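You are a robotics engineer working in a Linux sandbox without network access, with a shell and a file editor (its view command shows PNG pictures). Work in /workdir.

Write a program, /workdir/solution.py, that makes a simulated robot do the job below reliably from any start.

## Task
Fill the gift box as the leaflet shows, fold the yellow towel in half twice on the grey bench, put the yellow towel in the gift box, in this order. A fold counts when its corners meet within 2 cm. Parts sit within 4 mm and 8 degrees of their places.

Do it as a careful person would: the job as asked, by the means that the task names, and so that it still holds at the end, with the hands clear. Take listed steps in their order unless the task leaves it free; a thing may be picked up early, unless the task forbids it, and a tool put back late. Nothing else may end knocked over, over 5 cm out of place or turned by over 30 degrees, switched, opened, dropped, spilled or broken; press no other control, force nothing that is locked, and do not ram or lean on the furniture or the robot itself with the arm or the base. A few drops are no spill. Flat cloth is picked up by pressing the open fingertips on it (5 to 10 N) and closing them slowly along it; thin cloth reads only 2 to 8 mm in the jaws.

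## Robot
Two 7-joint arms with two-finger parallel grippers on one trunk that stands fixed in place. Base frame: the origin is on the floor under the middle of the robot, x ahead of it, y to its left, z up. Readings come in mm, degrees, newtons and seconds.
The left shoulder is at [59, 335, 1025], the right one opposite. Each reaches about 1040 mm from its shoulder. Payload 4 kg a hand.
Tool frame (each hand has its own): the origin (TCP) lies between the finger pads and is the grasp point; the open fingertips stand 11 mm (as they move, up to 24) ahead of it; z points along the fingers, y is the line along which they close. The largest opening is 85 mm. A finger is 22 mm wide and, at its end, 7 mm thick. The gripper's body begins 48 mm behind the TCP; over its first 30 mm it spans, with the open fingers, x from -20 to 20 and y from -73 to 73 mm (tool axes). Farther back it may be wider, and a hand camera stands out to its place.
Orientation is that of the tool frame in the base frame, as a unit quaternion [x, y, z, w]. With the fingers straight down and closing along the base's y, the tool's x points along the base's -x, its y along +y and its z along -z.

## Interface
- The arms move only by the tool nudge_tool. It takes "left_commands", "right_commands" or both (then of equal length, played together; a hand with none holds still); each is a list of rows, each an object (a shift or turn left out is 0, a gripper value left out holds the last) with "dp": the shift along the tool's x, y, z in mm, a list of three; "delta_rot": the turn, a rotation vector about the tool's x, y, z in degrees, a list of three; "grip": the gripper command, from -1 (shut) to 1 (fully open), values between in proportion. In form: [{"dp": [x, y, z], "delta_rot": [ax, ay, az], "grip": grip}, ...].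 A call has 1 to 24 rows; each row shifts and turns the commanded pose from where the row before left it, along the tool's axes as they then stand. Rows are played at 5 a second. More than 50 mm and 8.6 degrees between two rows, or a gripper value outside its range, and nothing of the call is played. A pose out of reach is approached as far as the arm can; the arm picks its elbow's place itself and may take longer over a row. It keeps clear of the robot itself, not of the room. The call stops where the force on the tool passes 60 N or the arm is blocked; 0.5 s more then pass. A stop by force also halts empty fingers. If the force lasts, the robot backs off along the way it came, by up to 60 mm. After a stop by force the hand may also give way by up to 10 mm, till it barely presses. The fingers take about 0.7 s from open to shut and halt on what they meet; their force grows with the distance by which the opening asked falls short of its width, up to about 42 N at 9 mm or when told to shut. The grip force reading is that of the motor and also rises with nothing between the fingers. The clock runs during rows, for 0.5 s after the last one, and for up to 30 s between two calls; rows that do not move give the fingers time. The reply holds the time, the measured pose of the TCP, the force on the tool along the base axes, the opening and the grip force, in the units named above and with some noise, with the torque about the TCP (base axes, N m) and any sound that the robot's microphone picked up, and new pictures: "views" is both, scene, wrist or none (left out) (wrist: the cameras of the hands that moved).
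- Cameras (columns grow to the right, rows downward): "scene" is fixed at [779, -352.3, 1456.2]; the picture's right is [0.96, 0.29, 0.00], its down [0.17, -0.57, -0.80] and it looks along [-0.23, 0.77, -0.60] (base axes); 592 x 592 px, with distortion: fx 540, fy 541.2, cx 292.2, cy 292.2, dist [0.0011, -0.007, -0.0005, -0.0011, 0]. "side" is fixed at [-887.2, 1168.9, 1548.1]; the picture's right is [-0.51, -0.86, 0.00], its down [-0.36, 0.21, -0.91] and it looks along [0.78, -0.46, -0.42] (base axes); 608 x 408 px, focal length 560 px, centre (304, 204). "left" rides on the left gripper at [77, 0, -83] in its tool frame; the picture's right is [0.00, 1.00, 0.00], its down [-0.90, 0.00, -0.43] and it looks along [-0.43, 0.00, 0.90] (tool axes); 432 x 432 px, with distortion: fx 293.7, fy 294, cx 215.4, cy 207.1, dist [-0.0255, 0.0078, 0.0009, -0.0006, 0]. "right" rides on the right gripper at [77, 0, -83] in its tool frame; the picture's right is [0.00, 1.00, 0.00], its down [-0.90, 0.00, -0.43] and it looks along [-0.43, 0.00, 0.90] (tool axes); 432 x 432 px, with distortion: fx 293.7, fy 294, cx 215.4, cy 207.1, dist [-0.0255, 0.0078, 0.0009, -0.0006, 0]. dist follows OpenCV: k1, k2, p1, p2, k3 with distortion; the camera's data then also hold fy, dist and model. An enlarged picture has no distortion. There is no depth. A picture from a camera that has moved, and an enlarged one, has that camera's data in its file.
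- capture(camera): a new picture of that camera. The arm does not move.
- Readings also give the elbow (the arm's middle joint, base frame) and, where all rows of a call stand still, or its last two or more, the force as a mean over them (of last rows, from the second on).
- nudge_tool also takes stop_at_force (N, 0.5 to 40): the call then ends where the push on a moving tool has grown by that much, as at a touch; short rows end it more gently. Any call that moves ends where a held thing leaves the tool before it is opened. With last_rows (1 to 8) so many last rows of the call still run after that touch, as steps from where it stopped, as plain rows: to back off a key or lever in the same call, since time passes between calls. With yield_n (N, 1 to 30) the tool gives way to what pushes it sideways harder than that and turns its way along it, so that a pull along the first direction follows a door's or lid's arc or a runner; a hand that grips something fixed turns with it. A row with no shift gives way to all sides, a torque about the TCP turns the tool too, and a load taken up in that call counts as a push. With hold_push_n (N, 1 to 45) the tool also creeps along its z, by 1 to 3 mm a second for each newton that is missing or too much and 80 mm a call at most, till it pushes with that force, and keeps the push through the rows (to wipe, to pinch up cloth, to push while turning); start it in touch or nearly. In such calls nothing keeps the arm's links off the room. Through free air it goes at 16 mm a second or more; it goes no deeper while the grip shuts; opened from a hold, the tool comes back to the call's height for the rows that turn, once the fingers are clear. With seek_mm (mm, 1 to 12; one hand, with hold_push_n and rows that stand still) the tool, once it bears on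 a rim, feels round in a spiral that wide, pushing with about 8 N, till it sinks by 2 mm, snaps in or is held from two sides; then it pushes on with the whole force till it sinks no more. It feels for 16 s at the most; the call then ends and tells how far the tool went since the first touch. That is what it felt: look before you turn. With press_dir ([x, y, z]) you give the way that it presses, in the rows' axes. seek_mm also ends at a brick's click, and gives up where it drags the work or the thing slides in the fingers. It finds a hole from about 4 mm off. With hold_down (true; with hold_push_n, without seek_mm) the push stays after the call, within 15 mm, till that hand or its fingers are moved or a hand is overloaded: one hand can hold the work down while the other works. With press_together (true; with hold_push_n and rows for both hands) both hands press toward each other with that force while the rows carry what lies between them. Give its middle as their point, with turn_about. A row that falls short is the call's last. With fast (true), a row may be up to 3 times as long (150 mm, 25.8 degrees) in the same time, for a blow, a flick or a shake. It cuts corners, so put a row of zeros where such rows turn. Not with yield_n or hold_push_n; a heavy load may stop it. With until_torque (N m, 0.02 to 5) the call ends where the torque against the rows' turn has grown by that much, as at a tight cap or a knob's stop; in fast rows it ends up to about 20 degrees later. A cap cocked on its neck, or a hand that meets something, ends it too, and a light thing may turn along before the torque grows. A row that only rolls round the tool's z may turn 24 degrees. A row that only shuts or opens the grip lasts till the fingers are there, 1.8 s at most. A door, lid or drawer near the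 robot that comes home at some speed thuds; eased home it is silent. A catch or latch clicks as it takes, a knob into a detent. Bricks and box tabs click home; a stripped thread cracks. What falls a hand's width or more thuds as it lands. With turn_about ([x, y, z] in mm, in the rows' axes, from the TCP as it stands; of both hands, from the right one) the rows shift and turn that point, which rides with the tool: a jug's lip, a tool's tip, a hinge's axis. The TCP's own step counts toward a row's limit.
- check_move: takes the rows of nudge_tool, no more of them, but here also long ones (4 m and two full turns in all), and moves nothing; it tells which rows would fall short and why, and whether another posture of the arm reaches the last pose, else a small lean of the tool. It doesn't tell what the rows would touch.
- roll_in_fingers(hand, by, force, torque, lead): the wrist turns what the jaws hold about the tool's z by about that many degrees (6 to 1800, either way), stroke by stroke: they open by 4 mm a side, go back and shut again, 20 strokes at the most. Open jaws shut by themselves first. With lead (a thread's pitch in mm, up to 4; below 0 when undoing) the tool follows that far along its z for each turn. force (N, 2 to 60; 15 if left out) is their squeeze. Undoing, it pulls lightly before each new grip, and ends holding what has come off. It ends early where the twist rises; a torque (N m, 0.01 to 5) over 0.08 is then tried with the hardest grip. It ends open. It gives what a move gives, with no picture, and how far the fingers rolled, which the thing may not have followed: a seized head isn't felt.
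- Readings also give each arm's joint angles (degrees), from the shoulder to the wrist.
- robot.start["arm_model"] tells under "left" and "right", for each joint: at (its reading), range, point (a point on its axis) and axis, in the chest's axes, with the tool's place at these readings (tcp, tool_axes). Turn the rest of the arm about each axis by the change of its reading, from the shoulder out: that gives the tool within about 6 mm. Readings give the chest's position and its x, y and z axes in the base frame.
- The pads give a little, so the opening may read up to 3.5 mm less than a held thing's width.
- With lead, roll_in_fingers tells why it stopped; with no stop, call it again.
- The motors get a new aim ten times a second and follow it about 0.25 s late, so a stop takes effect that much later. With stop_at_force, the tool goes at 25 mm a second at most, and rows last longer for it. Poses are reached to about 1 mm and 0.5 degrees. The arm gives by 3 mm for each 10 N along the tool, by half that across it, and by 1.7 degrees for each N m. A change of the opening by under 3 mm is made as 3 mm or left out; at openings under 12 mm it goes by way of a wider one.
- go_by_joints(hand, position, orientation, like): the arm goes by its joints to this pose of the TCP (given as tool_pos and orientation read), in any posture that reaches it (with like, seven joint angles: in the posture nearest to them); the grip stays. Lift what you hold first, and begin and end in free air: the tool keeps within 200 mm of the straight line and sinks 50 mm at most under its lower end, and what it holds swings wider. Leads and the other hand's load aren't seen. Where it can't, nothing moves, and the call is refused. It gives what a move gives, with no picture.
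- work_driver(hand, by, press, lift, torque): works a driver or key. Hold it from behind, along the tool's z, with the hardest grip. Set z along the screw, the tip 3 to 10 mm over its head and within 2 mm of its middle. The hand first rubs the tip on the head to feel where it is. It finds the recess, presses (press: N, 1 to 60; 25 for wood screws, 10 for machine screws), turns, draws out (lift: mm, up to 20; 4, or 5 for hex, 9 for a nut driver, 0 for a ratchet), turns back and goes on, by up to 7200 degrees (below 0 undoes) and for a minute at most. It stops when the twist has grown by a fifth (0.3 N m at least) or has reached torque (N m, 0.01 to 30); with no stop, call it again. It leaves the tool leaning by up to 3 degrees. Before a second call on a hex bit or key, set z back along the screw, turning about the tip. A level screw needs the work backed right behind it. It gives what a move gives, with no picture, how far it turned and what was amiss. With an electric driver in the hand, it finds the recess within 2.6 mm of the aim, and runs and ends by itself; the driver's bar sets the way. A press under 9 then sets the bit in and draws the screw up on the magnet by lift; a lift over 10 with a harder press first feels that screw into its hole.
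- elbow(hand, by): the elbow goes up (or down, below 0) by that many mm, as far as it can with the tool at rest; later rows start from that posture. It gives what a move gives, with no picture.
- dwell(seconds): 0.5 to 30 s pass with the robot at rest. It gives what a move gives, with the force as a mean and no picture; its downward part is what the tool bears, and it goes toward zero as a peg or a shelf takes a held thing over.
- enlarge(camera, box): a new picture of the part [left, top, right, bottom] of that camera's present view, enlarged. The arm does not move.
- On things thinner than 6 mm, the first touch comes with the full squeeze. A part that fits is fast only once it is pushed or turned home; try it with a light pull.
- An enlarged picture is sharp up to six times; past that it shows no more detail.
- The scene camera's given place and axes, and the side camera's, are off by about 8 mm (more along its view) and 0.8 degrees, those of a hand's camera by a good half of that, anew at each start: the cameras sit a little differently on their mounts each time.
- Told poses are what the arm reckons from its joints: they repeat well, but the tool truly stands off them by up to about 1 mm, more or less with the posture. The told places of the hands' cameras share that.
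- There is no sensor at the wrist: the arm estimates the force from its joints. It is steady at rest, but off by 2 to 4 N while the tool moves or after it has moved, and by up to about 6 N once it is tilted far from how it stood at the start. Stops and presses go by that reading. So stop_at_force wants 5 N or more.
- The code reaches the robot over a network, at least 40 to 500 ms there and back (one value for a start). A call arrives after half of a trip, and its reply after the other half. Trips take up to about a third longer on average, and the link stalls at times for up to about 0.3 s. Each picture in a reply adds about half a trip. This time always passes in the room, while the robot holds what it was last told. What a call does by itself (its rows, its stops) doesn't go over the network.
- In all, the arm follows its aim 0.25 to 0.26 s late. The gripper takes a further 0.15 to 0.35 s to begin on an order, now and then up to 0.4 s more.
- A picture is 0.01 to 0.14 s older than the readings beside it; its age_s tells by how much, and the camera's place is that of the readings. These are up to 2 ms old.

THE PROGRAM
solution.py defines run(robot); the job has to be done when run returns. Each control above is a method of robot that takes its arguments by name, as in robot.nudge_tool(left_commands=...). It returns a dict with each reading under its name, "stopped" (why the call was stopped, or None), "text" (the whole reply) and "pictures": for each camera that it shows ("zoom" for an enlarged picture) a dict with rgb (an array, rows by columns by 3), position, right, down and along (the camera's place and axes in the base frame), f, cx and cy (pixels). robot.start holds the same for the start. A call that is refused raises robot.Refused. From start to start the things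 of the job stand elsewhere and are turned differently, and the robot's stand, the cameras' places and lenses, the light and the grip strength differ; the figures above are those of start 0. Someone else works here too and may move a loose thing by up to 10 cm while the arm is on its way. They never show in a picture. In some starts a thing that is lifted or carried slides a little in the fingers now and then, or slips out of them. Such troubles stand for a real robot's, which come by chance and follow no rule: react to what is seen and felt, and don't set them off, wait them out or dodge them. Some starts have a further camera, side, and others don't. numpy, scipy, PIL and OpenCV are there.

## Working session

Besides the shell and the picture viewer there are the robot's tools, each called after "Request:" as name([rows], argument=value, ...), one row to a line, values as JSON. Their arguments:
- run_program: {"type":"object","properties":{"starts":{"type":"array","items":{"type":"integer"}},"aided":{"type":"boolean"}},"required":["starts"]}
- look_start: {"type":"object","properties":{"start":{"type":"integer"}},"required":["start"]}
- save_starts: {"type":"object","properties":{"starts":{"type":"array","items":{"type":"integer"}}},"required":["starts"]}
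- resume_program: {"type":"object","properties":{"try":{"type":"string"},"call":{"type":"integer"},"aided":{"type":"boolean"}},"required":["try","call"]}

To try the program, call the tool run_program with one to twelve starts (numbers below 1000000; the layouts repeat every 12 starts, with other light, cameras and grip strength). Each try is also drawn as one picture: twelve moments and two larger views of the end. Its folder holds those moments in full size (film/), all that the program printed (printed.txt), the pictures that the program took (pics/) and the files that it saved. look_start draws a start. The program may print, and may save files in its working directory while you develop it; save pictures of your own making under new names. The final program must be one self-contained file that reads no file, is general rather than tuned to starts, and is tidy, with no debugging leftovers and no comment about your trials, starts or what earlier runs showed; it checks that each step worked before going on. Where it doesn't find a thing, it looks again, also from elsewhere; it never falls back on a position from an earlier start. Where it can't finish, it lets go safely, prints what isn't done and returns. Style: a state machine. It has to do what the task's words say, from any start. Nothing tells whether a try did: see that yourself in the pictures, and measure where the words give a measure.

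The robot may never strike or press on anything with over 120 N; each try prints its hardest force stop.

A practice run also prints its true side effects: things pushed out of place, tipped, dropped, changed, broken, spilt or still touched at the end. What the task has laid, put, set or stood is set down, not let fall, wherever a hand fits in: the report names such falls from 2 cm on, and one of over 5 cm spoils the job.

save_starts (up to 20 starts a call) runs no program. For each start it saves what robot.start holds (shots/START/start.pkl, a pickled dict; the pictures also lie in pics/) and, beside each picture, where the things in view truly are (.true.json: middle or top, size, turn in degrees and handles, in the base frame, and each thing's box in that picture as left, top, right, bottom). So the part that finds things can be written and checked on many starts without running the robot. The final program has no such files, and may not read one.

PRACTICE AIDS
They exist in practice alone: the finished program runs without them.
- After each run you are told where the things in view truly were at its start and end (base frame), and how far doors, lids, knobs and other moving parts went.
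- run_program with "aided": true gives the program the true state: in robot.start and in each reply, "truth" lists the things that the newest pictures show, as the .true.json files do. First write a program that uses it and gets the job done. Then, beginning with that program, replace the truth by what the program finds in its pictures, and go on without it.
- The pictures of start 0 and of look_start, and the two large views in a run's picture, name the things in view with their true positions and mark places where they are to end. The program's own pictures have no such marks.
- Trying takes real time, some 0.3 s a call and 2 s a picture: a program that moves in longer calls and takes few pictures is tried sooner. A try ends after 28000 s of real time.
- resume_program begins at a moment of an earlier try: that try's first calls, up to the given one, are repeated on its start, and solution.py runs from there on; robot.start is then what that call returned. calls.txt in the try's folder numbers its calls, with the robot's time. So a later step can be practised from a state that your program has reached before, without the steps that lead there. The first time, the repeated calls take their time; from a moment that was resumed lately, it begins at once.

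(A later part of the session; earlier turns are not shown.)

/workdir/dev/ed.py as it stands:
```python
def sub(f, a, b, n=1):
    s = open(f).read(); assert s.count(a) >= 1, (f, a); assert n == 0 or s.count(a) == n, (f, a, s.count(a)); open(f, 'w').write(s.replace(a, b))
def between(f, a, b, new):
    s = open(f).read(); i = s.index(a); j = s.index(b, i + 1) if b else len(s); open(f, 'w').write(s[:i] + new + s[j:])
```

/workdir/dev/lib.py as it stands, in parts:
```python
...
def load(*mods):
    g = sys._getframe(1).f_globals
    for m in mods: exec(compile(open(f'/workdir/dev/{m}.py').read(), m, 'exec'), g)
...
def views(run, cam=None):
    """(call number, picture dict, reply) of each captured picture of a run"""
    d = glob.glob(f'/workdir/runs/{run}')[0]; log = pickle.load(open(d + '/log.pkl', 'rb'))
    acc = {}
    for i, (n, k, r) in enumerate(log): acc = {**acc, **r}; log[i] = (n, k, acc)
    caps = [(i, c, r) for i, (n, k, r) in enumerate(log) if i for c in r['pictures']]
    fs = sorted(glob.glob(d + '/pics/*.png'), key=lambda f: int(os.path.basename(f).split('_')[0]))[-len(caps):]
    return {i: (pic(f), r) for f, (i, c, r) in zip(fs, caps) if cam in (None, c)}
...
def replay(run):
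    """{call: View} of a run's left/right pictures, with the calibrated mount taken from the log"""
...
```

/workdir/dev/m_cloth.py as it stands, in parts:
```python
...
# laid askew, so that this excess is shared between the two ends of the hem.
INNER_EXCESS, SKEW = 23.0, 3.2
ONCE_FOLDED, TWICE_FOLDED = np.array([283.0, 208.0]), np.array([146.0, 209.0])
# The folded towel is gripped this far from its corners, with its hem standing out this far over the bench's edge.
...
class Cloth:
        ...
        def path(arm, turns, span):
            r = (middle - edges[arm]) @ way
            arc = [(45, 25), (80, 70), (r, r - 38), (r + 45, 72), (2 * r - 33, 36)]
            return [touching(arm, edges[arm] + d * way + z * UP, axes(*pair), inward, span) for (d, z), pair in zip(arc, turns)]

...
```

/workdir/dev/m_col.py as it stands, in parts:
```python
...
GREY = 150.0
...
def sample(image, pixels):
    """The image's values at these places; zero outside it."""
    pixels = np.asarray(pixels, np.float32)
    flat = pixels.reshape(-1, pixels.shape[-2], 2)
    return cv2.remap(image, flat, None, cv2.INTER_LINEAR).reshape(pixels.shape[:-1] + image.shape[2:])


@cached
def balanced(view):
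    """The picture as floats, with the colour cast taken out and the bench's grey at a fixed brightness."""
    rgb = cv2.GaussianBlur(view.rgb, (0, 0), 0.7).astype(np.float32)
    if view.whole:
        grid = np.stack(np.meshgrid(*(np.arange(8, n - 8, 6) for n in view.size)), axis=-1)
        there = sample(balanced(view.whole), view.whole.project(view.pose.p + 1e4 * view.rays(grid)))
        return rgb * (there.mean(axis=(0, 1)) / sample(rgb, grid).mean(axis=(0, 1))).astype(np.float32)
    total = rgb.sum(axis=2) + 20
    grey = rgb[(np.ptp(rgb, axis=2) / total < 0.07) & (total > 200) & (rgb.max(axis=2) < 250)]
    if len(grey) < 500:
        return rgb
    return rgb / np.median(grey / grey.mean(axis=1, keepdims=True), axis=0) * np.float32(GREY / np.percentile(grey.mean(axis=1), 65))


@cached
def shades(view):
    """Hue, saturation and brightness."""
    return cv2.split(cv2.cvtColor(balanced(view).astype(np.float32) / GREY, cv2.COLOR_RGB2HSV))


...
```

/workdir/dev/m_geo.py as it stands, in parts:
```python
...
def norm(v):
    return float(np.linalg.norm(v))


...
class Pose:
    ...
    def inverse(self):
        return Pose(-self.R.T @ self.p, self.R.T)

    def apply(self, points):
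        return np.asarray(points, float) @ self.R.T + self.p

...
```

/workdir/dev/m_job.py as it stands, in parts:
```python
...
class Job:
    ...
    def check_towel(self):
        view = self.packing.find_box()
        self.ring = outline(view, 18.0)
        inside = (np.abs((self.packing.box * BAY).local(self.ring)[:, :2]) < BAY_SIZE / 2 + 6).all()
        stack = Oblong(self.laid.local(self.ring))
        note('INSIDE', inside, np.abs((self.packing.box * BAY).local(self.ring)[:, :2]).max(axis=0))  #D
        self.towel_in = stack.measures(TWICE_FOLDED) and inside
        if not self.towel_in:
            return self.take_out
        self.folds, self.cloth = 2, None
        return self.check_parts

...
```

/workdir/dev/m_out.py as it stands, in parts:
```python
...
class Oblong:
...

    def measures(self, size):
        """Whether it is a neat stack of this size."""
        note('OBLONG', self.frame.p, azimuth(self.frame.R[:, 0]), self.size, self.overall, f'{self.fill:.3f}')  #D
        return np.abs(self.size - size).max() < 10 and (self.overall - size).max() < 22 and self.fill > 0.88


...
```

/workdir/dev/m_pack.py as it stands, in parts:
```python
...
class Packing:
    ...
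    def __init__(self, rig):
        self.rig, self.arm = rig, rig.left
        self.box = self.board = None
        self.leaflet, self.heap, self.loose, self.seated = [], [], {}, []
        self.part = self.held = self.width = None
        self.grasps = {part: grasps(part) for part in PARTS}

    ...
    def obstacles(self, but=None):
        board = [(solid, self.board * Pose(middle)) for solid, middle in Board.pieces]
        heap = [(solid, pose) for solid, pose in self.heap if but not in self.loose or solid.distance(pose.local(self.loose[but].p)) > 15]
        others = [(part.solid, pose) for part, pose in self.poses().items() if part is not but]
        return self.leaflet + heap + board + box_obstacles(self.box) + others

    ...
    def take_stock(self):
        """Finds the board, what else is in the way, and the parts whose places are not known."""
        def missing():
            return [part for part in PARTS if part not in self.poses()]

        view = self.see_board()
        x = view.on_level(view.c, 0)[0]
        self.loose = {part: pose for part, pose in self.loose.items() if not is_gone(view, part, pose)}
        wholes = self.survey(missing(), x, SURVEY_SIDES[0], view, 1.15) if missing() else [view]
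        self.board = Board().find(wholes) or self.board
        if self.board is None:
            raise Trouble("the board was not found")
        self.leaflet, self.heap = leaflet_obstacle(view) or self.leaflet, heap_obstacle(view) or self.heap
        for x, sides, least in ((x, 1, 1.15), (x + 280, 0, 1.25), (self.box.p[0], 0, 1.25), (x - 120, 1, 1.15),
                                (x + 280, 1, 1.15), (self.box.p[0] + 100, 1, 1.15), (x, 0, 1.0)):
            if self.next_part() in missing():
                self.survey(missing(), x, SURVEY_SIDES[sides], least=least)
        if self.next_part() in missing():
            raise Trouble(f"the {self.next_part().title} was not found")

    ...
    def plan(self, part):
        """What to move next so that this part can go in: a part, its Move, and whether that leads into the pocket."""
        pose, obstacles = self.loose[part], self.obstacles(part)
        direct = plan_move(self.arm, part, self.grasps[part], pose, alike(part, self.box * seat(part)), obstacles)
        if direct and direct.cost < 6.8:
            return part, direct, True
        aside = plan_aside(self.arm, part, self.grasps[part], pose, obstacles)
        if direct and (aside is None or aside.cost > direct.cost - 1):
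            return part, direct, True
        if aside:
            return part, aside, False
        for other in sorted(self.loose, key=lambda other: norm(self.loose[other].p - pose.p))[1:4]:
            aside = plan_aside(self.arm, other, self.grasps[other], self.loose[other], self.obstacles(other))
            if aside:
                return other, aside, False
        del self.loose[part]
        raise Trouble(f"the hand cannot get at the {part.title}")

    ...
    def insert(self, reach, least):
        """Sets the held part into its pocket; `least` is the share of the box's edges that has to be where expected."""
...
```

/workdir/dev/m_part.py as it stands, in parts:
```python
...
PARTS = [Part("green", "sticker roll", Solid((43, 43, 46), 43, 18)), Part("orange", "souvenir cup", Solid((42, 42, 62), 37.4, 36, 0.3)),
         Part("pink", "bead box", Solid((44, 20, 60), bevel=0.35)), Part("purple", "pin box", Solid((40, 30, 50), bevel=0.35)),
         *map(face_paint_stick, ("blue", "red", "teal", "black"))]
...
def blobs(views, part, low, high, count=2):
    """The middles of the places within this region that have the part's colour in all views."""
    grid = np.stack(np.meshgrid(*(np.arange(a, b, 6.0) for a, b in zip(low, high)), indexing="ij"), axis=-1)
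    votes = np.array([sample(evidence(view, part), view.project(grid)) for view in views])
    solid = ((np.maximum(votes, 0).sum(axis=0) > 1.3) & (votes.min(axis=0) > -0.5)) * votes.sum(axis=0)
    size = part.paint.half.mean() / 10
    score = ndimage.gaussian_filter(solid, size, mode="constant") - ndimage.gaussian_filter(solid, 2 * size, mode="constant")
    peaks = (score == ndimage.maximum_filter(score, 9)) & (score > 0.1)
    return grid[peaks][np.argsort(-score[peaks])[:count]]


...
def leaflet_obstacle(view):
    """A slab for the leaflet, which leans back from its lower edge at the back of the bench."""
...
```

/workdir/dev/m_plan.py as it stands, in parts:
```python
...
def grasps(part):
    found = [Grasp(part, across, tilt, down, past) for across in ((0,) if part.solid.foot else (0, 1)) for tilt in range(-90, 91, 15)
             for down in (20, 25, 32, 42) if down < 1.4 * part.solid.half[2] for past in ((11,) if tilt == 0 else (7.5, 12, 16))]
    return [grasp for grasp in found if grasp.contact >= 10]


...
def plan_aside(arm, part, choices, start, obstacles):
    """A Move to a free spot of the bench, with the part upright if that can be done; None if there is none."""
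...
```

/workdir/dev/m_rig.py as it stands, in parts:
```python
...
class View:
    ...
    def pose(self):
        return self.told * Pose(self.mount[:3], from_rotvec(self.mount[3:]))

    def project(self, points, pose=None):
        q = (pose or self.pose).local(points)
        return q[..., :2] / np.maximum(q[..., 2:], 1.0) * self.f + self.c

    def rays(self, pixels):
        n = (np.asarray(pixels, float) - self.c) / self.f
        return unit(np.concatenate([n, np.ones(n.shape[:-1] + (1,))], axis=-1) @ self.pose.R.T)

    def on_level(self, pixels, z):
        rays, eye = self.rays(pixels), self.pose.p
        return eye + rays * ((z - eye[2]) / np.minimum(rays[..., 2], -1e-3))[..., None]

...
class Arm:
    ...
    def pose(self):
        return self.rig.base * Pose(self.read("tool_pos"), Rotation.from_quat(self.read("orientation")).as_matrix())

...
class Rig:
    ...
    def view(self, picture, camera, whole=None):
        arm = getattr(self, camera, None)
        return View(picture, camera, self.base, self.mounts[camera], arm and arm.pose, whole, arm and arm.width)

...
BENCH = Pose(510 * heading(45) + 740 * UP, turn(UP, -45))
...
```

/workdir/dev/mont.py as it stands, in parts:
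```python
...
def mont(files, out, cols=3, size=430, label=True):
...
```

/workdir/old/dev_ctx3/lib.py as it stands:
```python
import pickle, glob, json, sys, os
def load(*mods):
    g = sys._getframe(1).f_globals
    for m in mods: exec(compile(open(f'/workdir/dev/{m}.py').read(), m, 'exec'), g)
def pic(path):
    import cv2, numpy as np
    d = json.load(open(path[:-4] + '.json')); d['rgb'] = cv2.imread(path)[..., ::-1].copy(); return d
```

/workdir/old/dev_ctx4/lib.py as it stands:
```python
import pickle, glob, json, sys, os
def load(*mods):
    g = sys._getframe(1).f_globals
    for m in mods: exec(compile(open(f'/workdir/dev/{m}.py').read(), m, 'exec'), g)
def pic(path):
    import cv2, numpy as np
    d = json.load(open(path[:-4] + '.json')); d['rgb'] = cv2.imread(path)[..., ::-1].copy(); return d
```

View /workdir/v/a.png

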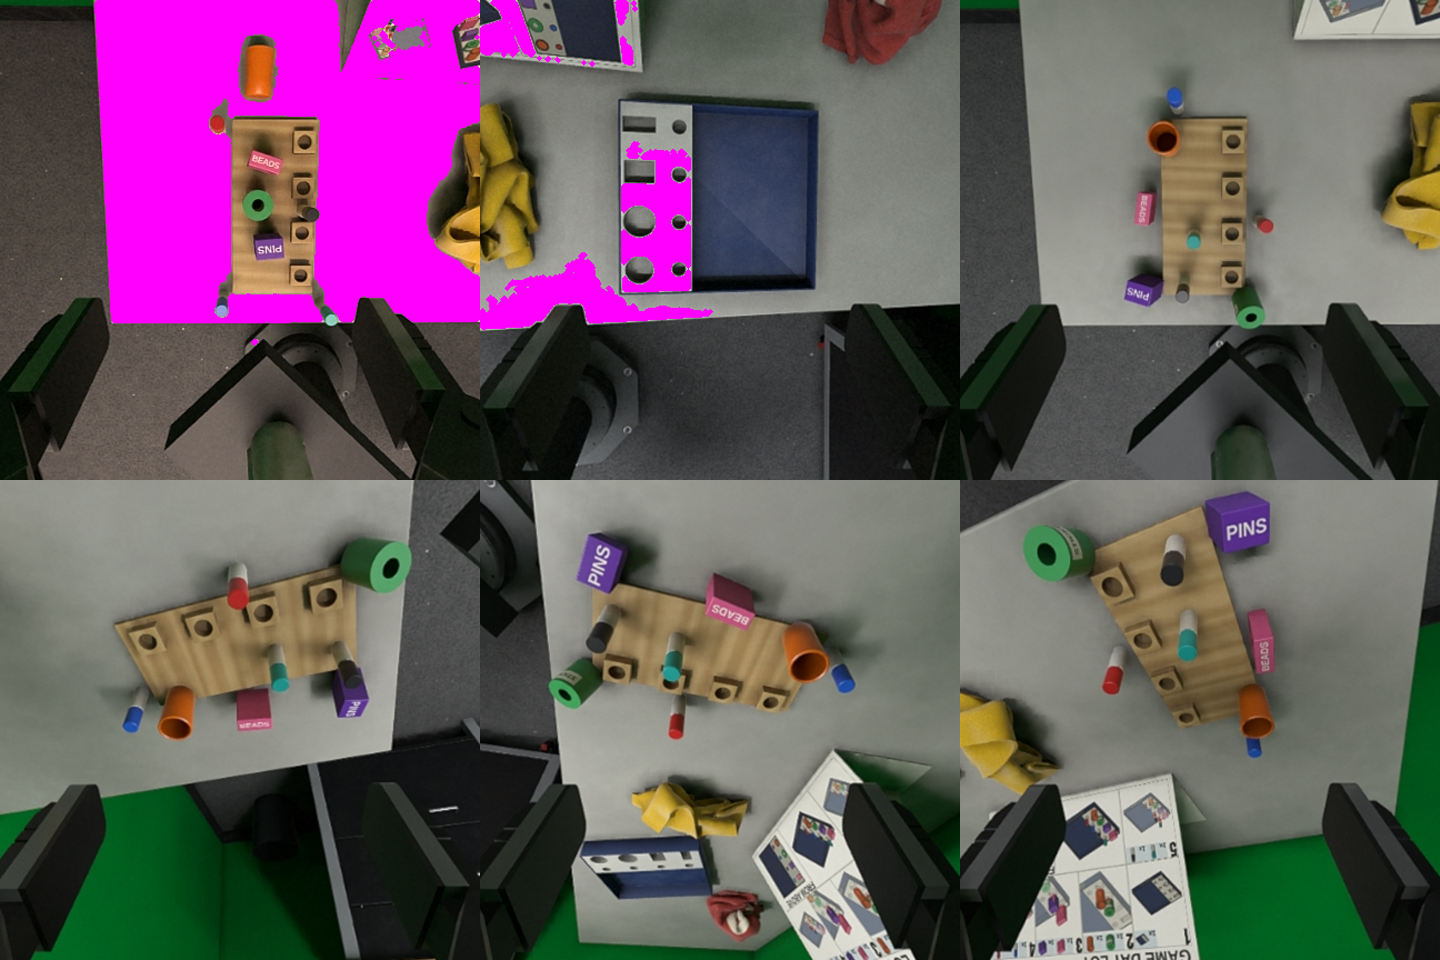

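```bash
cd /workdir/dev; cat > t_wb.py <<'E'
from lib import *
load('m_geo','m_kin','m_rig','d_exp','m_col'); from mont import mont
def old(view):
    rgb = cv2.GaussianBlur(view.rgb, (0, 0), 0.7).astype(np.float32)
    total = rgb.sum(axis=2) + 20
    grey = rgb[(np.ptp(rgb, axis=2) / total < 0.07) & (total > 200) & (rgb.max(axis=2) < 250)]
    if len(grey) < 500: return np.ones(3)
    return 1/np.median(grey / grey.mean(axis=1, keepdims=True), axis=0) * np.float32(GREY / np.percentile(grey.mean(axis=1), 65))
def new(view):
    rgb = cv2.GaussianBlur(view.rgb, (0, 0), 0.7).astype(np.float32)
    grid = np.stack(np.meshgrid(*(np.arange(1, n - 1, 3) for n in view.size)), axis=-1)
    x, y, _ = np.moveaxis(view.on_level(grid, 0.0), 2, 0)
    top = sample(rgb, grid)[(x > -450) & (x < 650) & (y > 0) & (y < 500)]
    top, cast = top[(top.sum(axis=1) > 180) & (top.max(axis=1) < 250)], np.ones(3)
    for leeway in (0.36, 0.18):
        grey = top[np.ptp(top / cast, axis=1) < leeway * top.mean(axis=1)]
        if len(grey) < 60: return np.ones(3)
        cast = np.median(grey / grey.mean(axis=1, keepdims=True), axis=0)
    return GREY / np.percentile(grey.mean(axis=1), 65) / cast
bad=[]
for run in sorted(glob.glob('/workdir/runs/04[13]_start*'))+sorted(glob.glob('/workdir/runs/036_start*')):
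    run=os.path.basename(run); V=replay(run); R=[]; N=[]
    for k,v in V.items():
        if v.whole is None and v.camera=='left':
            o,n=old(v),new(v); r=n/o; R.append((r.mean(),np.ptp(r)/r.mean(),k)); N.append([n.mean(),n[0]/n[1],n[2]/n[1],o.mean(),o[0]/o[1],o[2]/o[1]])
            bad.append((abs(np.log(r.mean()))+2*np.ptp(r)/r.mean(),v.rgb,o,n,run,k))
    R=np.array(R); N=np.array(N)
    print(run,len(R),'gain ratio',np.percentile(R[:,0],[0,10,50,90,100]).round(2),'cast',np.percentile(R[:,1],[50,90,100]).round(3),'new',np.median(N[:,:3],axis=0).round(2),'sd new',N[:,:3].std(axis=0).round(3),'old',N[:,3:].std(axis=0).round(3))
    bad=sorted(bad,key=lambda b:-b[0])[:60]
ims=[]
for b in bad[::10]:
    print(b[4:],b[2].round(2),b[3].round(2)); ims+=[np.clip(b[1]*g,0,255).astype(np.uint8)[...,::-1] for g in b[2:4]]
mont(ims,'/workdir/v/a.png',4,330)
E
python3 t_wb.py
```

```text
041_start37 47 gain ratio [0.88 0.91 0.95 0.99 1.09] cast [0.005 0.01  0.013] new [0.97 1.01 1.05] sd new [0.058 0.003 0.003] old [0.072 0.003 0.004]
041_start39 25 gain ratio [0.9  0.92 0.96 1.   1.04] cast [0.007 0.012 0.036] new [1.03 0.98 1.1 ] sd new [0.084 0.005 0.008] old [0.089 0.004 0.009]
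041_start42 60 gain ratio [0.87 0.95 0.97 1.   1.06] cast [0.005 0.006 0.024] new [1.06 1.06 1.  ] sd new [0.083 0.004 0.003] old [0.082 0.004 0.004]
041_start43 27 gain ratio [0.87 0.88 0.94 0.99 1.  ] cast [0.007 0.011 0.013] new [0.9  1.02 1.06] sd new [0.073 0.003 0.005] old [0.082 0.003 0.006]
041_start46 21 gain ratio [0.94 0.95 0.99 1.   1.02] cast [0.004 0.007 0.009] new [1.24 1.01 1.04] sd new [0.093 0.003 0.007] old [0.088 0.004 0.007]
041_start47 18 gain ratio [0.94 0.94 0.95 0.98 1.07] cast [0.008 0.013 0.014] new [0.99 0.99 1.11] sd new [0.052 0.002 0.006] old [0.055 0.002 0.004]
043_start49 189 gain ratio [0.53 0.57 0.59 0.8  1.26] cast [0.06  0.064 0.33 ] new [1.05 0.91 1.16] sd new [0.057 0.004 0.007] old [0.288 0.006 0.016]
043_start51 74 gain ratio [0.88 0.92 0.97 1.   1.01] cast [0.004 0.008 0.017] new [0.78 0.99 1.03] sd new [0.053 0.004 0.006] old [0.056 0.004 0.007]
043_start54 269 gain ratio [0.88 0.92 0.98 1.   1.06] cast [0.004 0.01  0.016] new [1.04 1.01 1.06] sd new [0.063 0.004 0.005] old [0.071 0.005 0.007]
043_start55 68 gain ratio [0.86 0.94 0.98 1.   1.04] cast [0.004 0.007 0.01 ] new [1.01 1.02 1.04] sd new [0.094 0.005 0.007] old [0.093 0.005 0.007]
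043_start58 90 gain ratio [0.89 0.93 0.97 1.   1.03] cast [0.004 0.008 0.011] new [0.8  1.   1.08] sd new [0.046 0.003 0.006] old [0.053 0.004 0.007]
043_start59 77 gain ratio [0.87 0.95 0.98 1.02 1.1 ] cast [0.004 0.011 0.029] new [1.16 0.95 1.12] sd new [0.091 0.005 0.008] old [0.088 0.005 0.011]
036_start24 239 gain ratio [0.92 0.96 0.99 1.   1.04] cast [0.002 0.009 0.011] new [1.03 0.98 1.09] sd new [0.052 0.001 0.004] old [0.056 0.002 0.005]
036_start26 74 gain ratio [0.89 0.92 0.97 1.   1.06] cast [0.004 0.01  0.039] new [0.91 0.94 1.07] sd new [0.072 0.004 0.008] old [0.072 0.005 0.012]
036_start28 75 gain ratio [0.75 0.92 0.99 1.04 1.36] cast [0.007 0.011 0.038] new [1.15 0.95 1.12] sd new [0.142 0.004 0.012] old [0.099 0.004 0.017]
036_start29 186 gain ratio [0.9  0.94 0.97 1.   1.08] cast [0.004 0.009 0.023] new [0.97 1.01 1.03] sd new [0.073 0.005 0.007] old [0.076 0.006 0.008]
036_start32 86 gain ratio [0.91 0.93 0.98 1.01 1.05] cast [0.005 0.009 0.014] new [0.87 1.03 1.  ] sd new [0.065 0.006 0.005] old [0.069 0.005 0.007]
036_start33 85 gain ratio [0.84 0.94 0.98 1.   1.04] cast [0.005 0.011 0.015] new [1.07 1.01 1.04] sd new [0.08  0.007 0.009] old [0.08  0.006 0.01 ]
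('043_start49', 95) [1.34 1.38 1.23] [0.8  0.89 1.02]
('043_start49', 453) [1.69 1.88 2.07] [0.94 1.03 1.21]
('043_start49', 601) [1.72 1.91 2.1 ] [0.96 1.06 1.24]
('043_start49', 564) [1.79 1.99 2.18] [1.02 1.12 1.31]
('043_start49', 1035) [1.68 1.86 2.05] [0.94 1.04 1.21]
('043_start49', 649) [1.62 1.8  1.99] [0.92 1.02 1.19]
```

View /workdir/v/a.png

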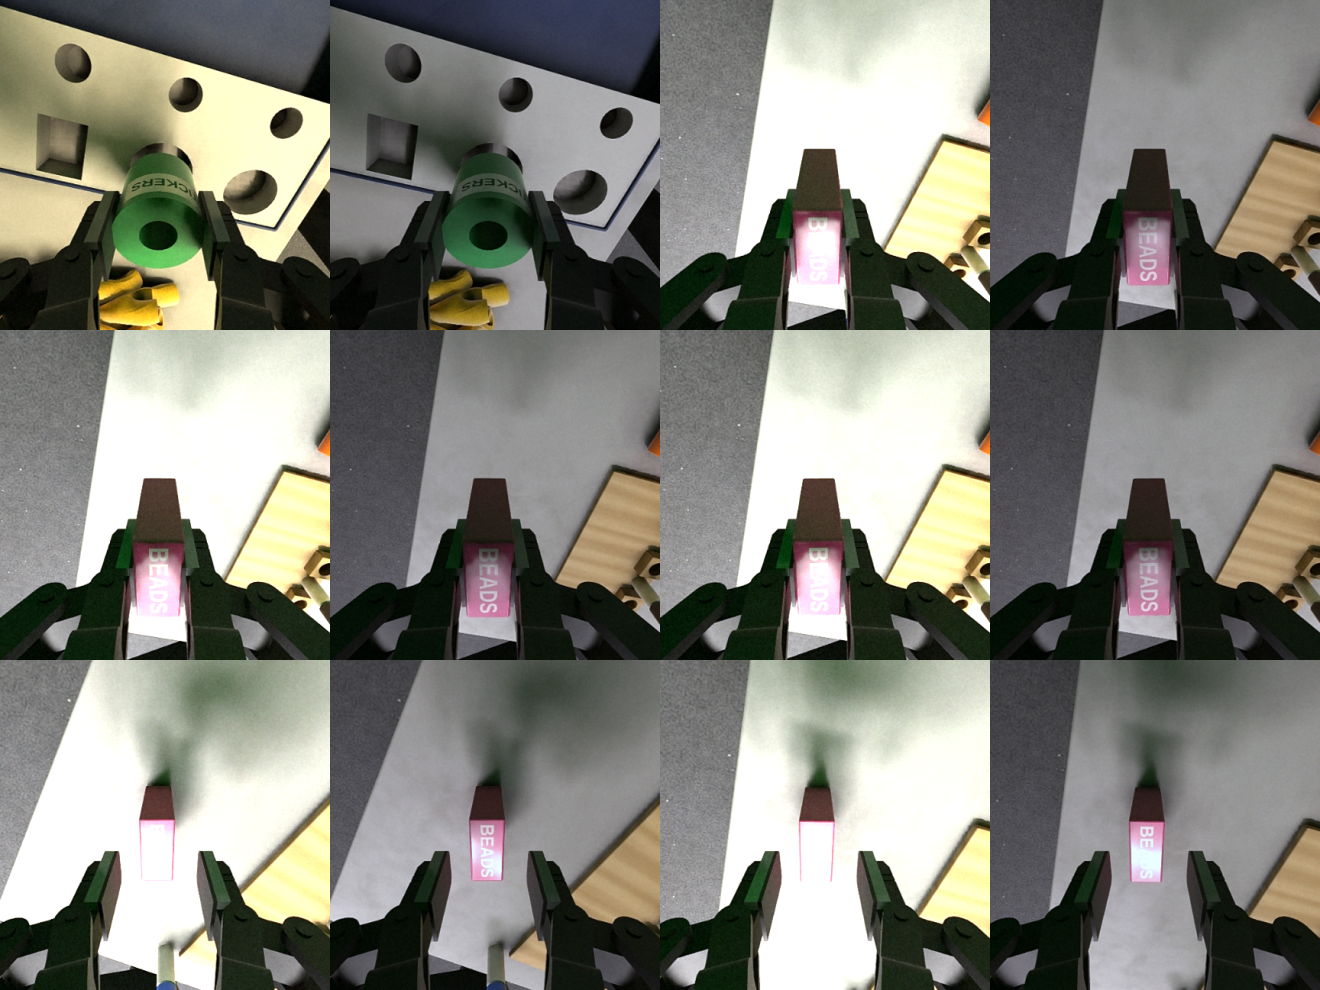

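```bash
cd /workdir/dev; cat > /tmp/e1.py <<'E'
import sys; sys.path.insert(0,'/workdir/dev')
from ed import *
between('m_col.py','@cached\ndef balanced(view):','@cached\ndef shades','''def greys(colours):
    """Those of these colours that are plain grey but for a cast that they have in common."""
    grey = colours = colours[(colours.sum(axis=1) > 180) & (colours.max(axis=1) < 250)]
    for step, leeway in enumerate((0.36, 0.18)):
        cast = cast_of(grey) if step and len(grey) else 1.0
        grey = colours[np.ptp(colours / cast, axis=1) < leeway * colours.mean(axis=1)]
    return grey


def cast_of(grey):
    return np.median(grey / grey.mean(axis=1, keepdims=True), axis=0)


@cached
def balanced(view):
    """The picture as floats, with the colour cast taken out and the bench's grey at a fixed brightness."""
    rgb = cv2.GaussianBlur(view.rgb, (0, 0), 0.7).astype(np.float32)
    grid = np.stack(np.meshgrid(*(np.arange(8, n - 8, 4) for n in view.size)), axis=-1)
    colours = sample(rgb, grid)
    if view.whole:
        there = sample(balanced(view.whole), view.whole.project(view.pose.p + 1e4 * view.rays(grid)))
        return rgb * (there.mean(axis=(0, 1)) / colours.mean(axis=(0, 1))).astype(np.float32)
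    x, y, _ = np.moveaxis(view.on_level(grid, 0.0), 2, 0)
    for grey in (greys(colours[(x > -450) & (x < 650) & (y > 0) & (y < 500)]), greys(colours.reshape(-1, 3))):
        if len(grey) > 100:
            return rgb / cast_of(grey) * np.float32(GREY / np.percentile(grey.mean(axis=1), 58))
    return rgb


''')
sub('m_part.py','''    solid = ((np.maximum(votes, 0).sum(axis=0) > 1.3) & (votes.min(axis=0) > -0.5)) * votes.sum(axis=0)
''','''    if part.colour == "black" and len(views) > 2:
        votes[0] = np.maximum(votes[0], -0.3)
    solid = ((np.maximum(votes, 0).sum(axis=0) > 1.3) & (votes.min(axis=0) > -0.5)) * votes.sum(axis=0)
''')
sub('m_part.py','''    """The middles of the places within this region that have the part's colour in all views."""''','''    """The middles of the places within this region that have the part's colour in all views.

    The first view is from above, where the end of a black cap may mirror the light."""''')
E
cat ed.py; python3 /tmp/e1.py; sed -n 25,62p m_col.py
cat > t_bk.py <<'E'
from lib import *
load('m_geo','m_kin','m_rig','d_exp','m_col','m_out','m_box','m_part','m_hand','m_plan'); from mont import mont
note=lambda *a: None
base=BENCH.inverse()
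for run in sorted(glob.glob('/workdir/runs/04[13]_start*'))+sorted(glob.glob('/workdir/runs/036_start*')):
    run=os.path.basename(run); V=replay(run)
    ks=[k for k in sorted(V) if k>36 and V[k].whole is None and V[k].camera=='left']
    i=[n for n,k in enumerate(ks) if V[k].pose.p[2]>450 and V[k].on_level(V[k].c,0)[0]<-100]
    if not i: continue
    ks=ks[i[0]:i[0]+4]; W=[V[k] for k in ks]; x=W[0].on_level(W[0].c,0)[0]; region=(x - 290, -50, 4), (x + 290, 440, 125)
    T={}
    for w in W: T.update(w.truth)
    out=[]
    for part in PARTS:
        if part.colour not in T: continue
        c=base.apply(T[part.colour]['centre']); r=''
        for n in (2,3,4):
            b=blobs(W[:n],part,*region,count=3); d=[norm(p-c)<36 for p in b]
            r+=str(d.index(True)) if any(d) else '-'
        out.append(part.colour[:3]+':'+r)
    print(run,*out,[(p.p[:2].round()) for s,p in leaflet_obstacle(W[0])])
E
python3 t_bk.py
```

```text
def sub(f, a, b, n=1):
    s = open(f).read(); assert s.count(a) >= 1, (f, a); assert n == 0 or s.count(a) == n, (f, a, s.count(a)); open(f, 'w').write(s.replace(a, b))
def between(f, a, b, new):
    s = open(f).read(); i = s.index(a); j = s.index(b, i + 1) if b else len(s); open(f, 'w').write(s[:i] + new + s[j:])
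    """The image's values at these places; zero outside it."""
    pixels = np.asarray(pixels, np.float32)
    flat = pixels.reshape(-1, pixels.shape[-2], 2)
    return cv2.remap(image, flat, None, cv2.INTER_LINEAR).reshape(pixels.shape[:-1] + image.shape[2:])


def greys(colours):
    """Those of these colours that are plain grey but for a cast that they have in common."""
    grey = colours = colours[(colours.sum(axis=1) > 180) & (colours.max(axis=1) < 250)]
    for step, leeway in enumerate((0.36, 0.18)):
        cast = cast_of(grey) if step and len(grey) else 1.0
        grey = colours[np.ptp(colours / cast, axis=1) < leeway * colours.mean(axis=1)]
    return grey


def cast_of(grey):
    return np.median(grey / grey.mean(axis=1, keepdims=True), axis=0)


@cached
def balanced(view):
    """The picture as floats, with the colour cast taken out and the bench's grey at a fixed brightness."""
    rgb = cv2.GaussianBlur(view.rgb, (0, 0), 0.7).astype(np.float32)
    grid = np.stack(np.meshgrid(*(np.arange(8, n - 8, 4) for n in view.size)), axis=-1)
    colours = sample(rgb, grid)
    if view.whole:
        there = sample(balanced(view.whole), view.whole.project(view.pose.p + 1e4 * view.rays(grid)))
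        return rgb * (there.mean(axis=(0, 1)) / colours.mean(axis=(0, 1))).astype(np.float32)
    x, y, _ = np.moveaxis(view.on_level(grid, 0.0), 2, 0)
    for grey in (greys(colours[(x > -450) & (x < 650) & (y > 0) & (y < 500)]), greys(colours.reshape(-1, 3))):
        if len(grey) > 100:
            return rgb / cast_of(grey) * np.float32(GREY / np.percentile(grey.mean(axis=1), 58))
    return rgb


@cached
def shades(view):
    """Hue, saturation and brightness."""
041_start37 gre:000 ora:000 pin:000 pur:000 blu:000 red:000 tea:000 bla:0-2 [array([113., 486.])]
041_start39 gre:--- ora:000 pin:--- pur:000 blu:--- red:--- tea:000 bla:--- [array([ 97., 530.])]
041_start42 gre:000 ora:--- pin:--- pur:--- blu:--- red:000 tea:--0 bla:--- [array([ 93., 540.])]
041_start43 gre:--- ora:000 pin:--- pur:000 blu:--- red:--- tea:--- bla:--- [array([130., 537.])]
041_start46 gre:--- ora:--- pin:--- pur:000 blu:--- red:--- tea:--- bla:--- [array([ 66., 516.])]
041_start47 gre:000 ora:--- pin:--- pur:--- blu:--- red:000 tea:000 bla:000 [array([137., 540.])]
043_start49 gre:000 ora:000 pin:000 pur:000 blu:000 red:000 tea:000 bla:000 [array([111., 484.])]
043_start51 gre:000 ora:000 pin:000 pur:000 blu:000 red:000 tea:000 bla:000 [array([101., 535.])]
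043_start54 gre:000 ora:000 pin:000 pur:000 blu:000 red:000 tea:000 bla:-10 [array([ 94., 540.])]
043_start55 gre:000 ora:000 pin:000 pur:000 blu:000 red:000 tea:000 bla:000 [array([131., 535.])]
043_start58 gre:000 ora:000 pin:000 pur:000 blu:000 red:000 tea:000 bla:000 [array([ 65., 514.])]
043_start59 gre:000 ora:000 pin:000 pur:000 blu:000 red:000 tea:000 bla:100 [array([139., 540.])]
036_start24 gre:000 ora:000 pin:000 pur:000 blu:000 red:000 tea:000 bla:000 [array([211., 546.])]
036_start26 gre:000 ora:000 pin:000 pur:000 blu:000 red:000 tea:000 bla:000 [array([ 31., 514.])]
036_start28 gre:000 ora:000 pin:000 pur:000 blu:000 red:000 tea:000 bla:000 [array([  3., 529.])]
036_start29 gre:000 ora:000 pin:000 pur:000 blu:000 red:000 tea:000 bla:000 [array([140., 516.])]
036_start32 gre:000 ora:000 pin:000 pur:000 blu:000 red:000 tea:000 bla:000 [array([ 72., 518.])]
036_start33 gre:000 ora:000 pin:000 pur:000 blu:000 red:000 tea:000 bla:000 [array([149., 533.])]
```

```bash
cd /workdir/dev; cat > /tmp/e1.py <<'E'
import sys; sys.path.insert(0,'/workdir/dev')
from ed import *
between('m_col.py','    grey = colours = colours[','def cast_of','''    colours = colours[(colours.sum(axis=1) > 180) & (colours.max(axis=1) < 250)]
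    grey = colours[np.ptp(colours, axis=1) < 0.36 * colours.mean(axis=1)]
    return colours[np.ptp(colours / cast_of(grey), axis=1) < 0.18 * colours.mean(axis=1)] if len(grey) else grey


''')
sub('m_pack.py','(x + 280, 1, 1.15), (self.box.p[0] + 100, 1, 1.15)','(x + 280, 1, 1.2), (self.box.p[0] + 100, 1, 1.2)')
sub('m_pack.py','''            aside = plan_aside(self.arm, other, self.grasps[other], self.loose[other], self.obstacles(other))
            if aside:
                return other, aside, False
''','''            if norm(self.loose[other].p - pose.p) < 150 and self.cleared.count((part, other)) < 2:
                aside = plan_aside(self.arm, other, self.grasps[other], self.loose[other], self.obstacles(other))
                if aside:
                    self.cleared.append((part, other))
                    return other, aside, False
''')
sub('m_pack.py','self.leaflet, self.heap, self.loose, self.seated = [], [], {}, []','self.leaflet, self.heap, self.loose, self.seated, self.cleared = [], [], {}, [], []')
E
python3 /tmp/e1.py
for r in /workdir/runs/04[1-3]_start*; do echo "== $(basename $r)"; grep -hE "GAP[123]|OBLONG|INSIDE" $r/log.txt | cut -c1-150; done
```

```text
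== 041_start37
[187 334.0] GAP1 worst 12 [[211,51,9],[222,56,3],[-57,49,3],[-62,55,7]]
[190 339.3] OBLONG [-63.6, 50.5, 0.0] 0.5 [283.2, 209.3] [290.7, 215.5] 0.952
[199 358.9] GAP2 worst 17 [[-73,55,15],[-57,59,33],[-64,49,3],[-69,55,7]]
[202 363.2] OBLONG [-75.5, 51.8, 0.0] 0.3 [145.4, 211.6] [150.9, 216.5] 0.934
[216 385.4] OBLONG [77.2, -35.0, 0.0] 0.3 [145.6, 214.0] [154.0, 216.8] 0.923
[235 425.7] GAP3 worst 16 [[402,73,19],[415,73,33],[414,62,7],[404,68,10]] [[-68.0, -101.0, 15.0], [-55.0, -100.0, 29.0], [-56.0, -112.0, 3.0], [-65.0
[238 430.1] INSIDE True [76.8, 112.1]
[238 430.1] OBLONG [-68.8, -111.2, 0.0] 1.4 [142.5, 216.1] [147.9, 220.5] 0.928
== 041_start39
[150 295.9] GAP1 worst 10 [[130,44,4],[123,37,7],[-150,57,13],[-146,55,3]]
[153 301.1] OBLONG [-153.3, 54.3, 0.0] -3.0 [281.0, 209.3] [290.4, 215.2] 0.948
[162 323.2] GAP2 worst 17 [[-148,61,26],[-164,56,22],[-161,57,11],[-159,55,4]]
[165 328.5] OBLONG [-167.4, 56.3, 0.0] -3.7 [145.4, 208.9] [150.3, 215.2] 0.935
[179 352.9] OBLONG [25.8, -37.1, 0.0] 0.7 [144.1, 214.4] [148.5, 217.2] 0.955
== 041_start42
[116 210.2] GAP1 worst 9 [[170,54,3],[164,51,9],[-111,59,10],[-105,52,3]]
[119 215.9] OBLONG [-113.6, 52.2, 0.0] -0.7 [282.1, 210.0] [288.4, 212.3] 0.971
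[129 238.2] GAP2 worst 15 [[-108,56,28],[-123,56,18],[-120,56,8],[-113,51,3]]
[132 243.3] OBLONG [-125.9, 53.1, 0.0] -1.8 [144.1, 211.0] [149.0, 214.4] 0.945
[146 264.4] OBLONG [56.9, -35.6, 0.0] 0.6 [144.0, 214.4] [151.7, 217.1] 0.931
[163 300.3] OBLONG [57.3, -36.0, 0.0] 0.7 [143.7, 214.6] [150.9, 217.5] 0.934
[181 345.5] OBLONG [57.4, -36.2, 0.0] 0.8 [143.6, 214.7] [150.4, 216.5] 0.940
[198 379.5] OBLONG [57.2, -35.8, 0.0] 0.7 [143.0, 214.4] [150.1, 217.0] 0.939
[215 416.6] OBLONG [57.1, -35.5, 0.0] 0.6 [143.9, 214.1] [151.2, 216.9] 0.933
[233 454.8] OBLONG [57.4, -36.0, 0.0] 0.7 [143.6, 214.5] [151.4, 217.2] 0.931
[251 492.5] OBLONG [56.5, -35.4, 0.0] 0.6 [143.3, 214.3] [150.2, 218.1] 0.936
[268 529.9] OBLONG [56.6, -35.4, 0.0] 0.5 [143.7, 214.1] [150.2, 216.9] 0.940
[286 569.3] OBLONG [56.9, -35.8, 0.0] 0.7 [143.9, 214.3] [151.3, 216.8] 0.933
[303 606.1] OBLONG [56.7, -36.4, 0.0] 0.6 [144.3, 214.9] [151.4, 218.2] 0.929
[321 646.3] OBLONG [57.5, -35.7, 0.0] 0.7 [143.8, 214.2] [150.9, 216.9] 0.936
[339 684.1] OBLONG [56.8, -35.1, 0.0] 0.5 [143.2, 214.5] [151.6, 217.1] 0.932
[356 723.2] OBLONG [56.9, -35.6, 0.0] 0.7 [143.5, 214.2] [151.2, 216.8] 0.933
[373 759.1] OBLONG [56.3, -36.2, 0.0] 0.5 [143.8, 214.9] [152.2, 216.7] 0.928
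[391 798.9] OBLONG [56.9, -35.5, 0.0] 0.6 [144.0, 214.4] [151.4, 217.2] 0.933
[409 837.8] OBLONG [57.7, -36.2, 0.0] 0.9 [143.8, 214.7] [151.2, 217.6] 0.932
[427 876.6] OBLONG [57.1, -36.0, 0.0] 0.7 [143.6, 214.6] [151.1, 217.5] 0.933
[444 915.9] OBLONG [56.4, -35.3, 0.0] 0.4 [143.1, 214.5] [151.7, 217.1] 0.930
[461 951.5] OBLONG [56.6, -35.1, 0.0] 0.5 [144.3, 213.9] [149.9, 216.9] 0.941
[479 991.6] OBLONG [57.3, -36.4, 0.0] 0.9 [143.8, 215.2] [150.1, 217.9] 0.938
== 041_start43
[187 366.6] GAP1 worst 10 [[189,44,7],[180,39,9],[-91,44,15],[-88,39,5]]
[190 371.7] OBLONG [-92.4, 37.1, 0.0] 0.5 [281.2, 210.4] [287.9, 212.9] 0.966
== 041_start46
[107 206.8] GAP1 worst 12 [[204,52,7],[215,59,3],[-63,48,3],[-70,51,9]]
[110 212.0] OBLONG [-69.1, 48.5, 0.0] 1.3 [283.8, 209.3] [290.4, 215.4] 0.955
[119 232.7] GAP2 worst 18 [[-84,51,15],[-67,58,32],[-73,49,3],[-80,54,8]]
[122 236.9] OBLONG [-80.2, 50.8, 0.0] -1.7 [143.1, 208.8] [150.1, 212.0] 0.934
[136 256.7] OBLONG [76.2, -36.5, 0.0] -0.4 [142.5, 214.7] [153.6, 216.6] 0.917
== 041_start47
== 042_start47
== 043_start49
== 043_start51
[406 660.9] GAP1 worst 17 [[-139,44,3],[-148,54,9],[122,56,18],[139,50,7]]
[409 666.8] OBLONG [-145.3, 43.6, 0.0] 1.1 [284.2, 211.8] [291.9, 213.8] 0.965
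[418 687.6] GAP2 worst 13 [[-148,41,3],[-156,51,9],[-152,48,14],[-144,47,21]]
[421 692.7] OBLONG [-156.9, 41.1, 0.0] 2.2 [145.6, 213.4] [148.8, 216.9] 0.948
[429 705.0] OBLONG [29.8, -38.7, 0.0] 1.0 [143.8, 217.5] [148.3, 220.6] 0.948
[441 735.9] GAP3 worst 19 [[327,352,7],[346,353,12],[341,350,16],[331,341,25]] [[-70.0, -112.0, 3.0], [-79.0, -95.0, 8.0], [-74.0, -99.0, 12.0], [-62.
[445 744.2] INSIDE True [84.9, 112.5]
[445 744.2] OBLONG [-81.7, -111.0, 0.0] 0.2 [148.3, 215.5] [153.0, 217.6] 0.949
== 043_start54
== 043_start55
[355 568.3] GAP1 worst 14 [[175,45,3],[163,39,6],[-109,57,10],[-102,53,3]]
[358 573.5] OBLONG [-110.5, 54.7, 0.0] -3.3 [283.6, 209.9] [290.2, 215.0] 0.957
[367 593.6] GAP2 worst 14 [[-109,63,31],[-122,58,19],[-122,59,8],[-115,54,3]]
[370 599.1] OBLONG [-124.3, 56.1, 0.0] -3.1 [146.2, 207.9] [148.2, 213.3] 0.957
[378 612.2] OBLONG [70.7, -36.1, 0.0] -0.1 [145.3, 212.6] [150.4, 215.9] 0.946
[390 642.5] GAP3 worst 17 [[371,341,30],[372,353,22],[370,353,12],[356,348,7]] [[-60.0, -107.0, 26.0], [-71.0, -112.0, 18.0], [-71.0, -114.0, 8.0], [-
[394 650.7] INSIDE True [91.9, 124.0]
[394 650.7] OBLONG [-74.2, -122.0, 0.0] 5.1 [147.9, 216.9] [149.3, 224.8] 0.938
== 043_start58
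[435 747.1] GAP1 worst 18 [[214,44,10],[229,49,3],[-49,30,3],[-59,44,11]]
[438 752.1] OBLONG [-56.8, 29.4, 0.0] 2.4 [283.5, 213.0] [290.4, 217.2] 0.957
[447 775.3] GAP2 worst 19 [[-52,28,15],[-49,32,32],[-50,30,3],[-61,44,9]]
[450 780.5] OBLONG [-59.0, 25.1, 0.0] 4.3 [142.7, 214.7] [148.1, 220.1] 0.932
[458 793.1] OBLONG [77.4, -36.3, 0.0] 0.9 [143.2, 219.4] [147.8, 224.0] 0.937
[461 797.3] OBLONG [78.3, -38.9, 0.0] 0.8 [145.4, 222.6] [149.9, 227.4] 0.937
[605 1090.1] GAP1 worst 20 [[-76,45,3],[-86,54,13],[181,39,14],[201,43,8]]
[608 1095.3] OBLONG [-84.1, 44.7, 0.0] -1.3 [284.4, 209.9] [292.8, 214.0] 0.956
[617 1116.3] GAP2 worst 16 [[-78,44,3],[-89,53,11],[-76,46,16],[-73,54,24]]
[620 1121.5] OBLONG [-87.4, 43.7, 0.0] 0.7 [142.8, 210.9] [150.4, 216.2] 0.925
[628 1135.2] OBLONG [79.1, -35.4, 0.0] 0.4 [142.5, 216.0] [153.2, 220.6] 0.907
== 043_start59
[396 591.4] GAP1 worst 14 [[149,46,6],[161,54,3],[-117,46,3],[-125,55,7]]
[399 597.1] OBLONG [-122.4, 46.2, 0.0] 0.6 [283.1, 210.4] [290.9, 216.2] 0.951
[408 617.0] GAP2 worst 14 [[-129,46,13],[-117,54,31],[-120,48,3],[-127,56,7]]
[411 622.1] OBLONG [-131.0, 46.6, 0.0] 0.1 [145.4, 209.8] [150.8, 214.4] 0.935
[419 634.7] OBLONG [44.1, -36.8, 0.0] -0.5 [145.1, 215.0] [152.2, 218.4] 0.931
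[431 665.5] GAP3 worst 15 [[337,109,17],[351,105,32],[348,102,7],[343,113,11]] [[-78.0, -101.0, 13.0], [-63.0, -101.0, 28.0], [-65.0, -104.0, 3.0], [-
[434 670.0] INSIDE True [78.8, 110.2]
[434 670.0] OBLONG [-76.8, -107.1, 0.0] -1.3 [146.7, 211.1] [150.8, 216.6] 0.938
```

```bash
cd /workdir/dev; cat > /tmp/e1.py <<'E'
import sys; sys.path.insert(0,'/workdir/dev')
from ed import *
sub('m_cloth.py','23.0, 3.2','23.0, 2.75')
sub('m_cloth.py','np.array([283.0, 208.0]), np.array([146.0, 209.0])','np.array([283.0, 210.0]), np.array([146.0, 213.0])')
sub('m_out.py','def measures(self, size):','def measures(self, size, slack=14.0):')
sub('m_out.py','"""Whether it is a neat stack of this size."""','"""Whether it is a neat stack of this size, with no layer standing out by more than `slack`."""')
sub('m_out.py','(self.overall - size).max() < 22','(self.overall - size).max() < slack')
sub('m_job.py','stack.measures(TWICE_FOLDED) and inside','stack.measures(TWICE_FOLDED, 20.0) and inside')
sub('m_job.py','BAY_SIZE / 2 + 6','BAY_SIZE / 2 + 10')
E
python3 /tmp/e1.py; cat d_rec.py; python3 - <<'E'
import pickle,re,glob
for run in sorted(glob.glob('/workdir/runs/04[13]_start*')):
    log=pickle.load(open(run+'/log.pkl','rb'))
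    for i,(n,k,r) in enumerate(log):
        if r.get('stopped') and 'stop_at_force' not in k: print(run[-11:],i,n,{a:b for a,b in k.items() if 'commands' not in a and a not in('position','orientation','like')},[a for a in k if 'commands' in a],r['stopped'][:110])
E
```

```text
import pickle, time as _time, traceback
class TimeUp(BaseException): pass
class Recorder:
    def __init__(s, robot):
        s._r, s.start, s.Refused, s.log, s.n = robot, robot.start, robot.Refused, [], 0
        s.log.append(('start', {}, s.strip(robot.start))); s.t0 = _time.time()
        s.f = open('log.txt', 'w'); s.clock = 0
    def strip(s, r):
        r = dict(r); r['pictures'] = {k: {a: b for a, b in p.items() if a != 'rgb'} for k, p in r.get('pictures', {}).items()}
        return r
    def note(s, *a):
        s.f.write(f'[{s.n} {s.clock:.1f}] ' + ' '.join(str(np.round(x, 1).tolist()) if isinstance(x, (np.ndarray, float)) else str(x) for x in a) + '\n'); s.f.flush()
    def __getattr__(s, name):
        def f(**kw):
            t = _time.time()
            if t - s.t0 > globals().get('REAL_LIMIT', 1300): raise TimeUp()
            try: r = getattr(s._r, name)(**kw)
            except s.Refused as e:
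                s.note('REFUSED', name, str(e)[:300]); raise
            s.n += 1; s.clock = r.get('clock', s.clock)
            s.log.append((name, kw, s.strip(r)))
            hands = [h for h in ('left', 'right') if h + '_commands' in kw or kw.get('hand') == h]
            msg = ' '.join(f"{h[0]}{r[h+'_tool_pos']} w{r[h+'_width']} F{r[h+'_force']} J{[round(a) for a in r[h+'_joint angles']]}" for h in hands if h + '_tool_pos' in r)
            opt = {k: v for k, v in kw.items() if not k.endswith('commands') and k not in ('position', 'orientation', 'like', 'hand')}
            s.note('  .', name[:5], opt or '', msg, r['stopped'] or '', r.get('sound', '') or '', f'({_time.time()-t:.0f}s)')
            odd = [l for l in r['text'].split('\n') if not l.startswith(('clock', 'left_', 'right_', 'chest', 'taken')) and 'joints allow' not in l and 'stops so far' not in l and 'times; it' not in l and l != r['stopped']]
            if odd: s.note('  !', odd)
            return r
        return f
    def save(s):
        s.note('real', _time.time() - s.t0)
        pickle.dump(s.log, open('log.pkl', 'wb'))
note = None
def run(robot, _run=run):
    global note
    rec = Recorder(robot); note = rec.note
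    try: _run(rec)
    except TimeUp: print('time up')
    except Exception:
        rec.note(traceback.format_exc()); print(traceback.format_exc()[-80:])
    finally: rec.save()
041_start37 115 nudge_tool {} ['left_commands'] stopped in row 7 (left hand): the held thing left the tool; the commanded pose is now the measured one
043_start58 555 nudge_tool {} ['left_commands'] stopped in row 8 (left hand): the force on the tool passed its limit at 68 N (the readings are from after the 
043_start59 91 nudge_tool {} ['left_commands'] stopped in row 5 (left hand): the held thing left the tool; the commanded pose is now the measured one
```

```bash
cd /workdir/dev; ./lo /workdir/runs/043_start58 540 560 230
```

```text
awk: fatal: cannot open file `/workdir/runs//workdir/runs/043_start58/log.txt' for reading: No such file or directory
```

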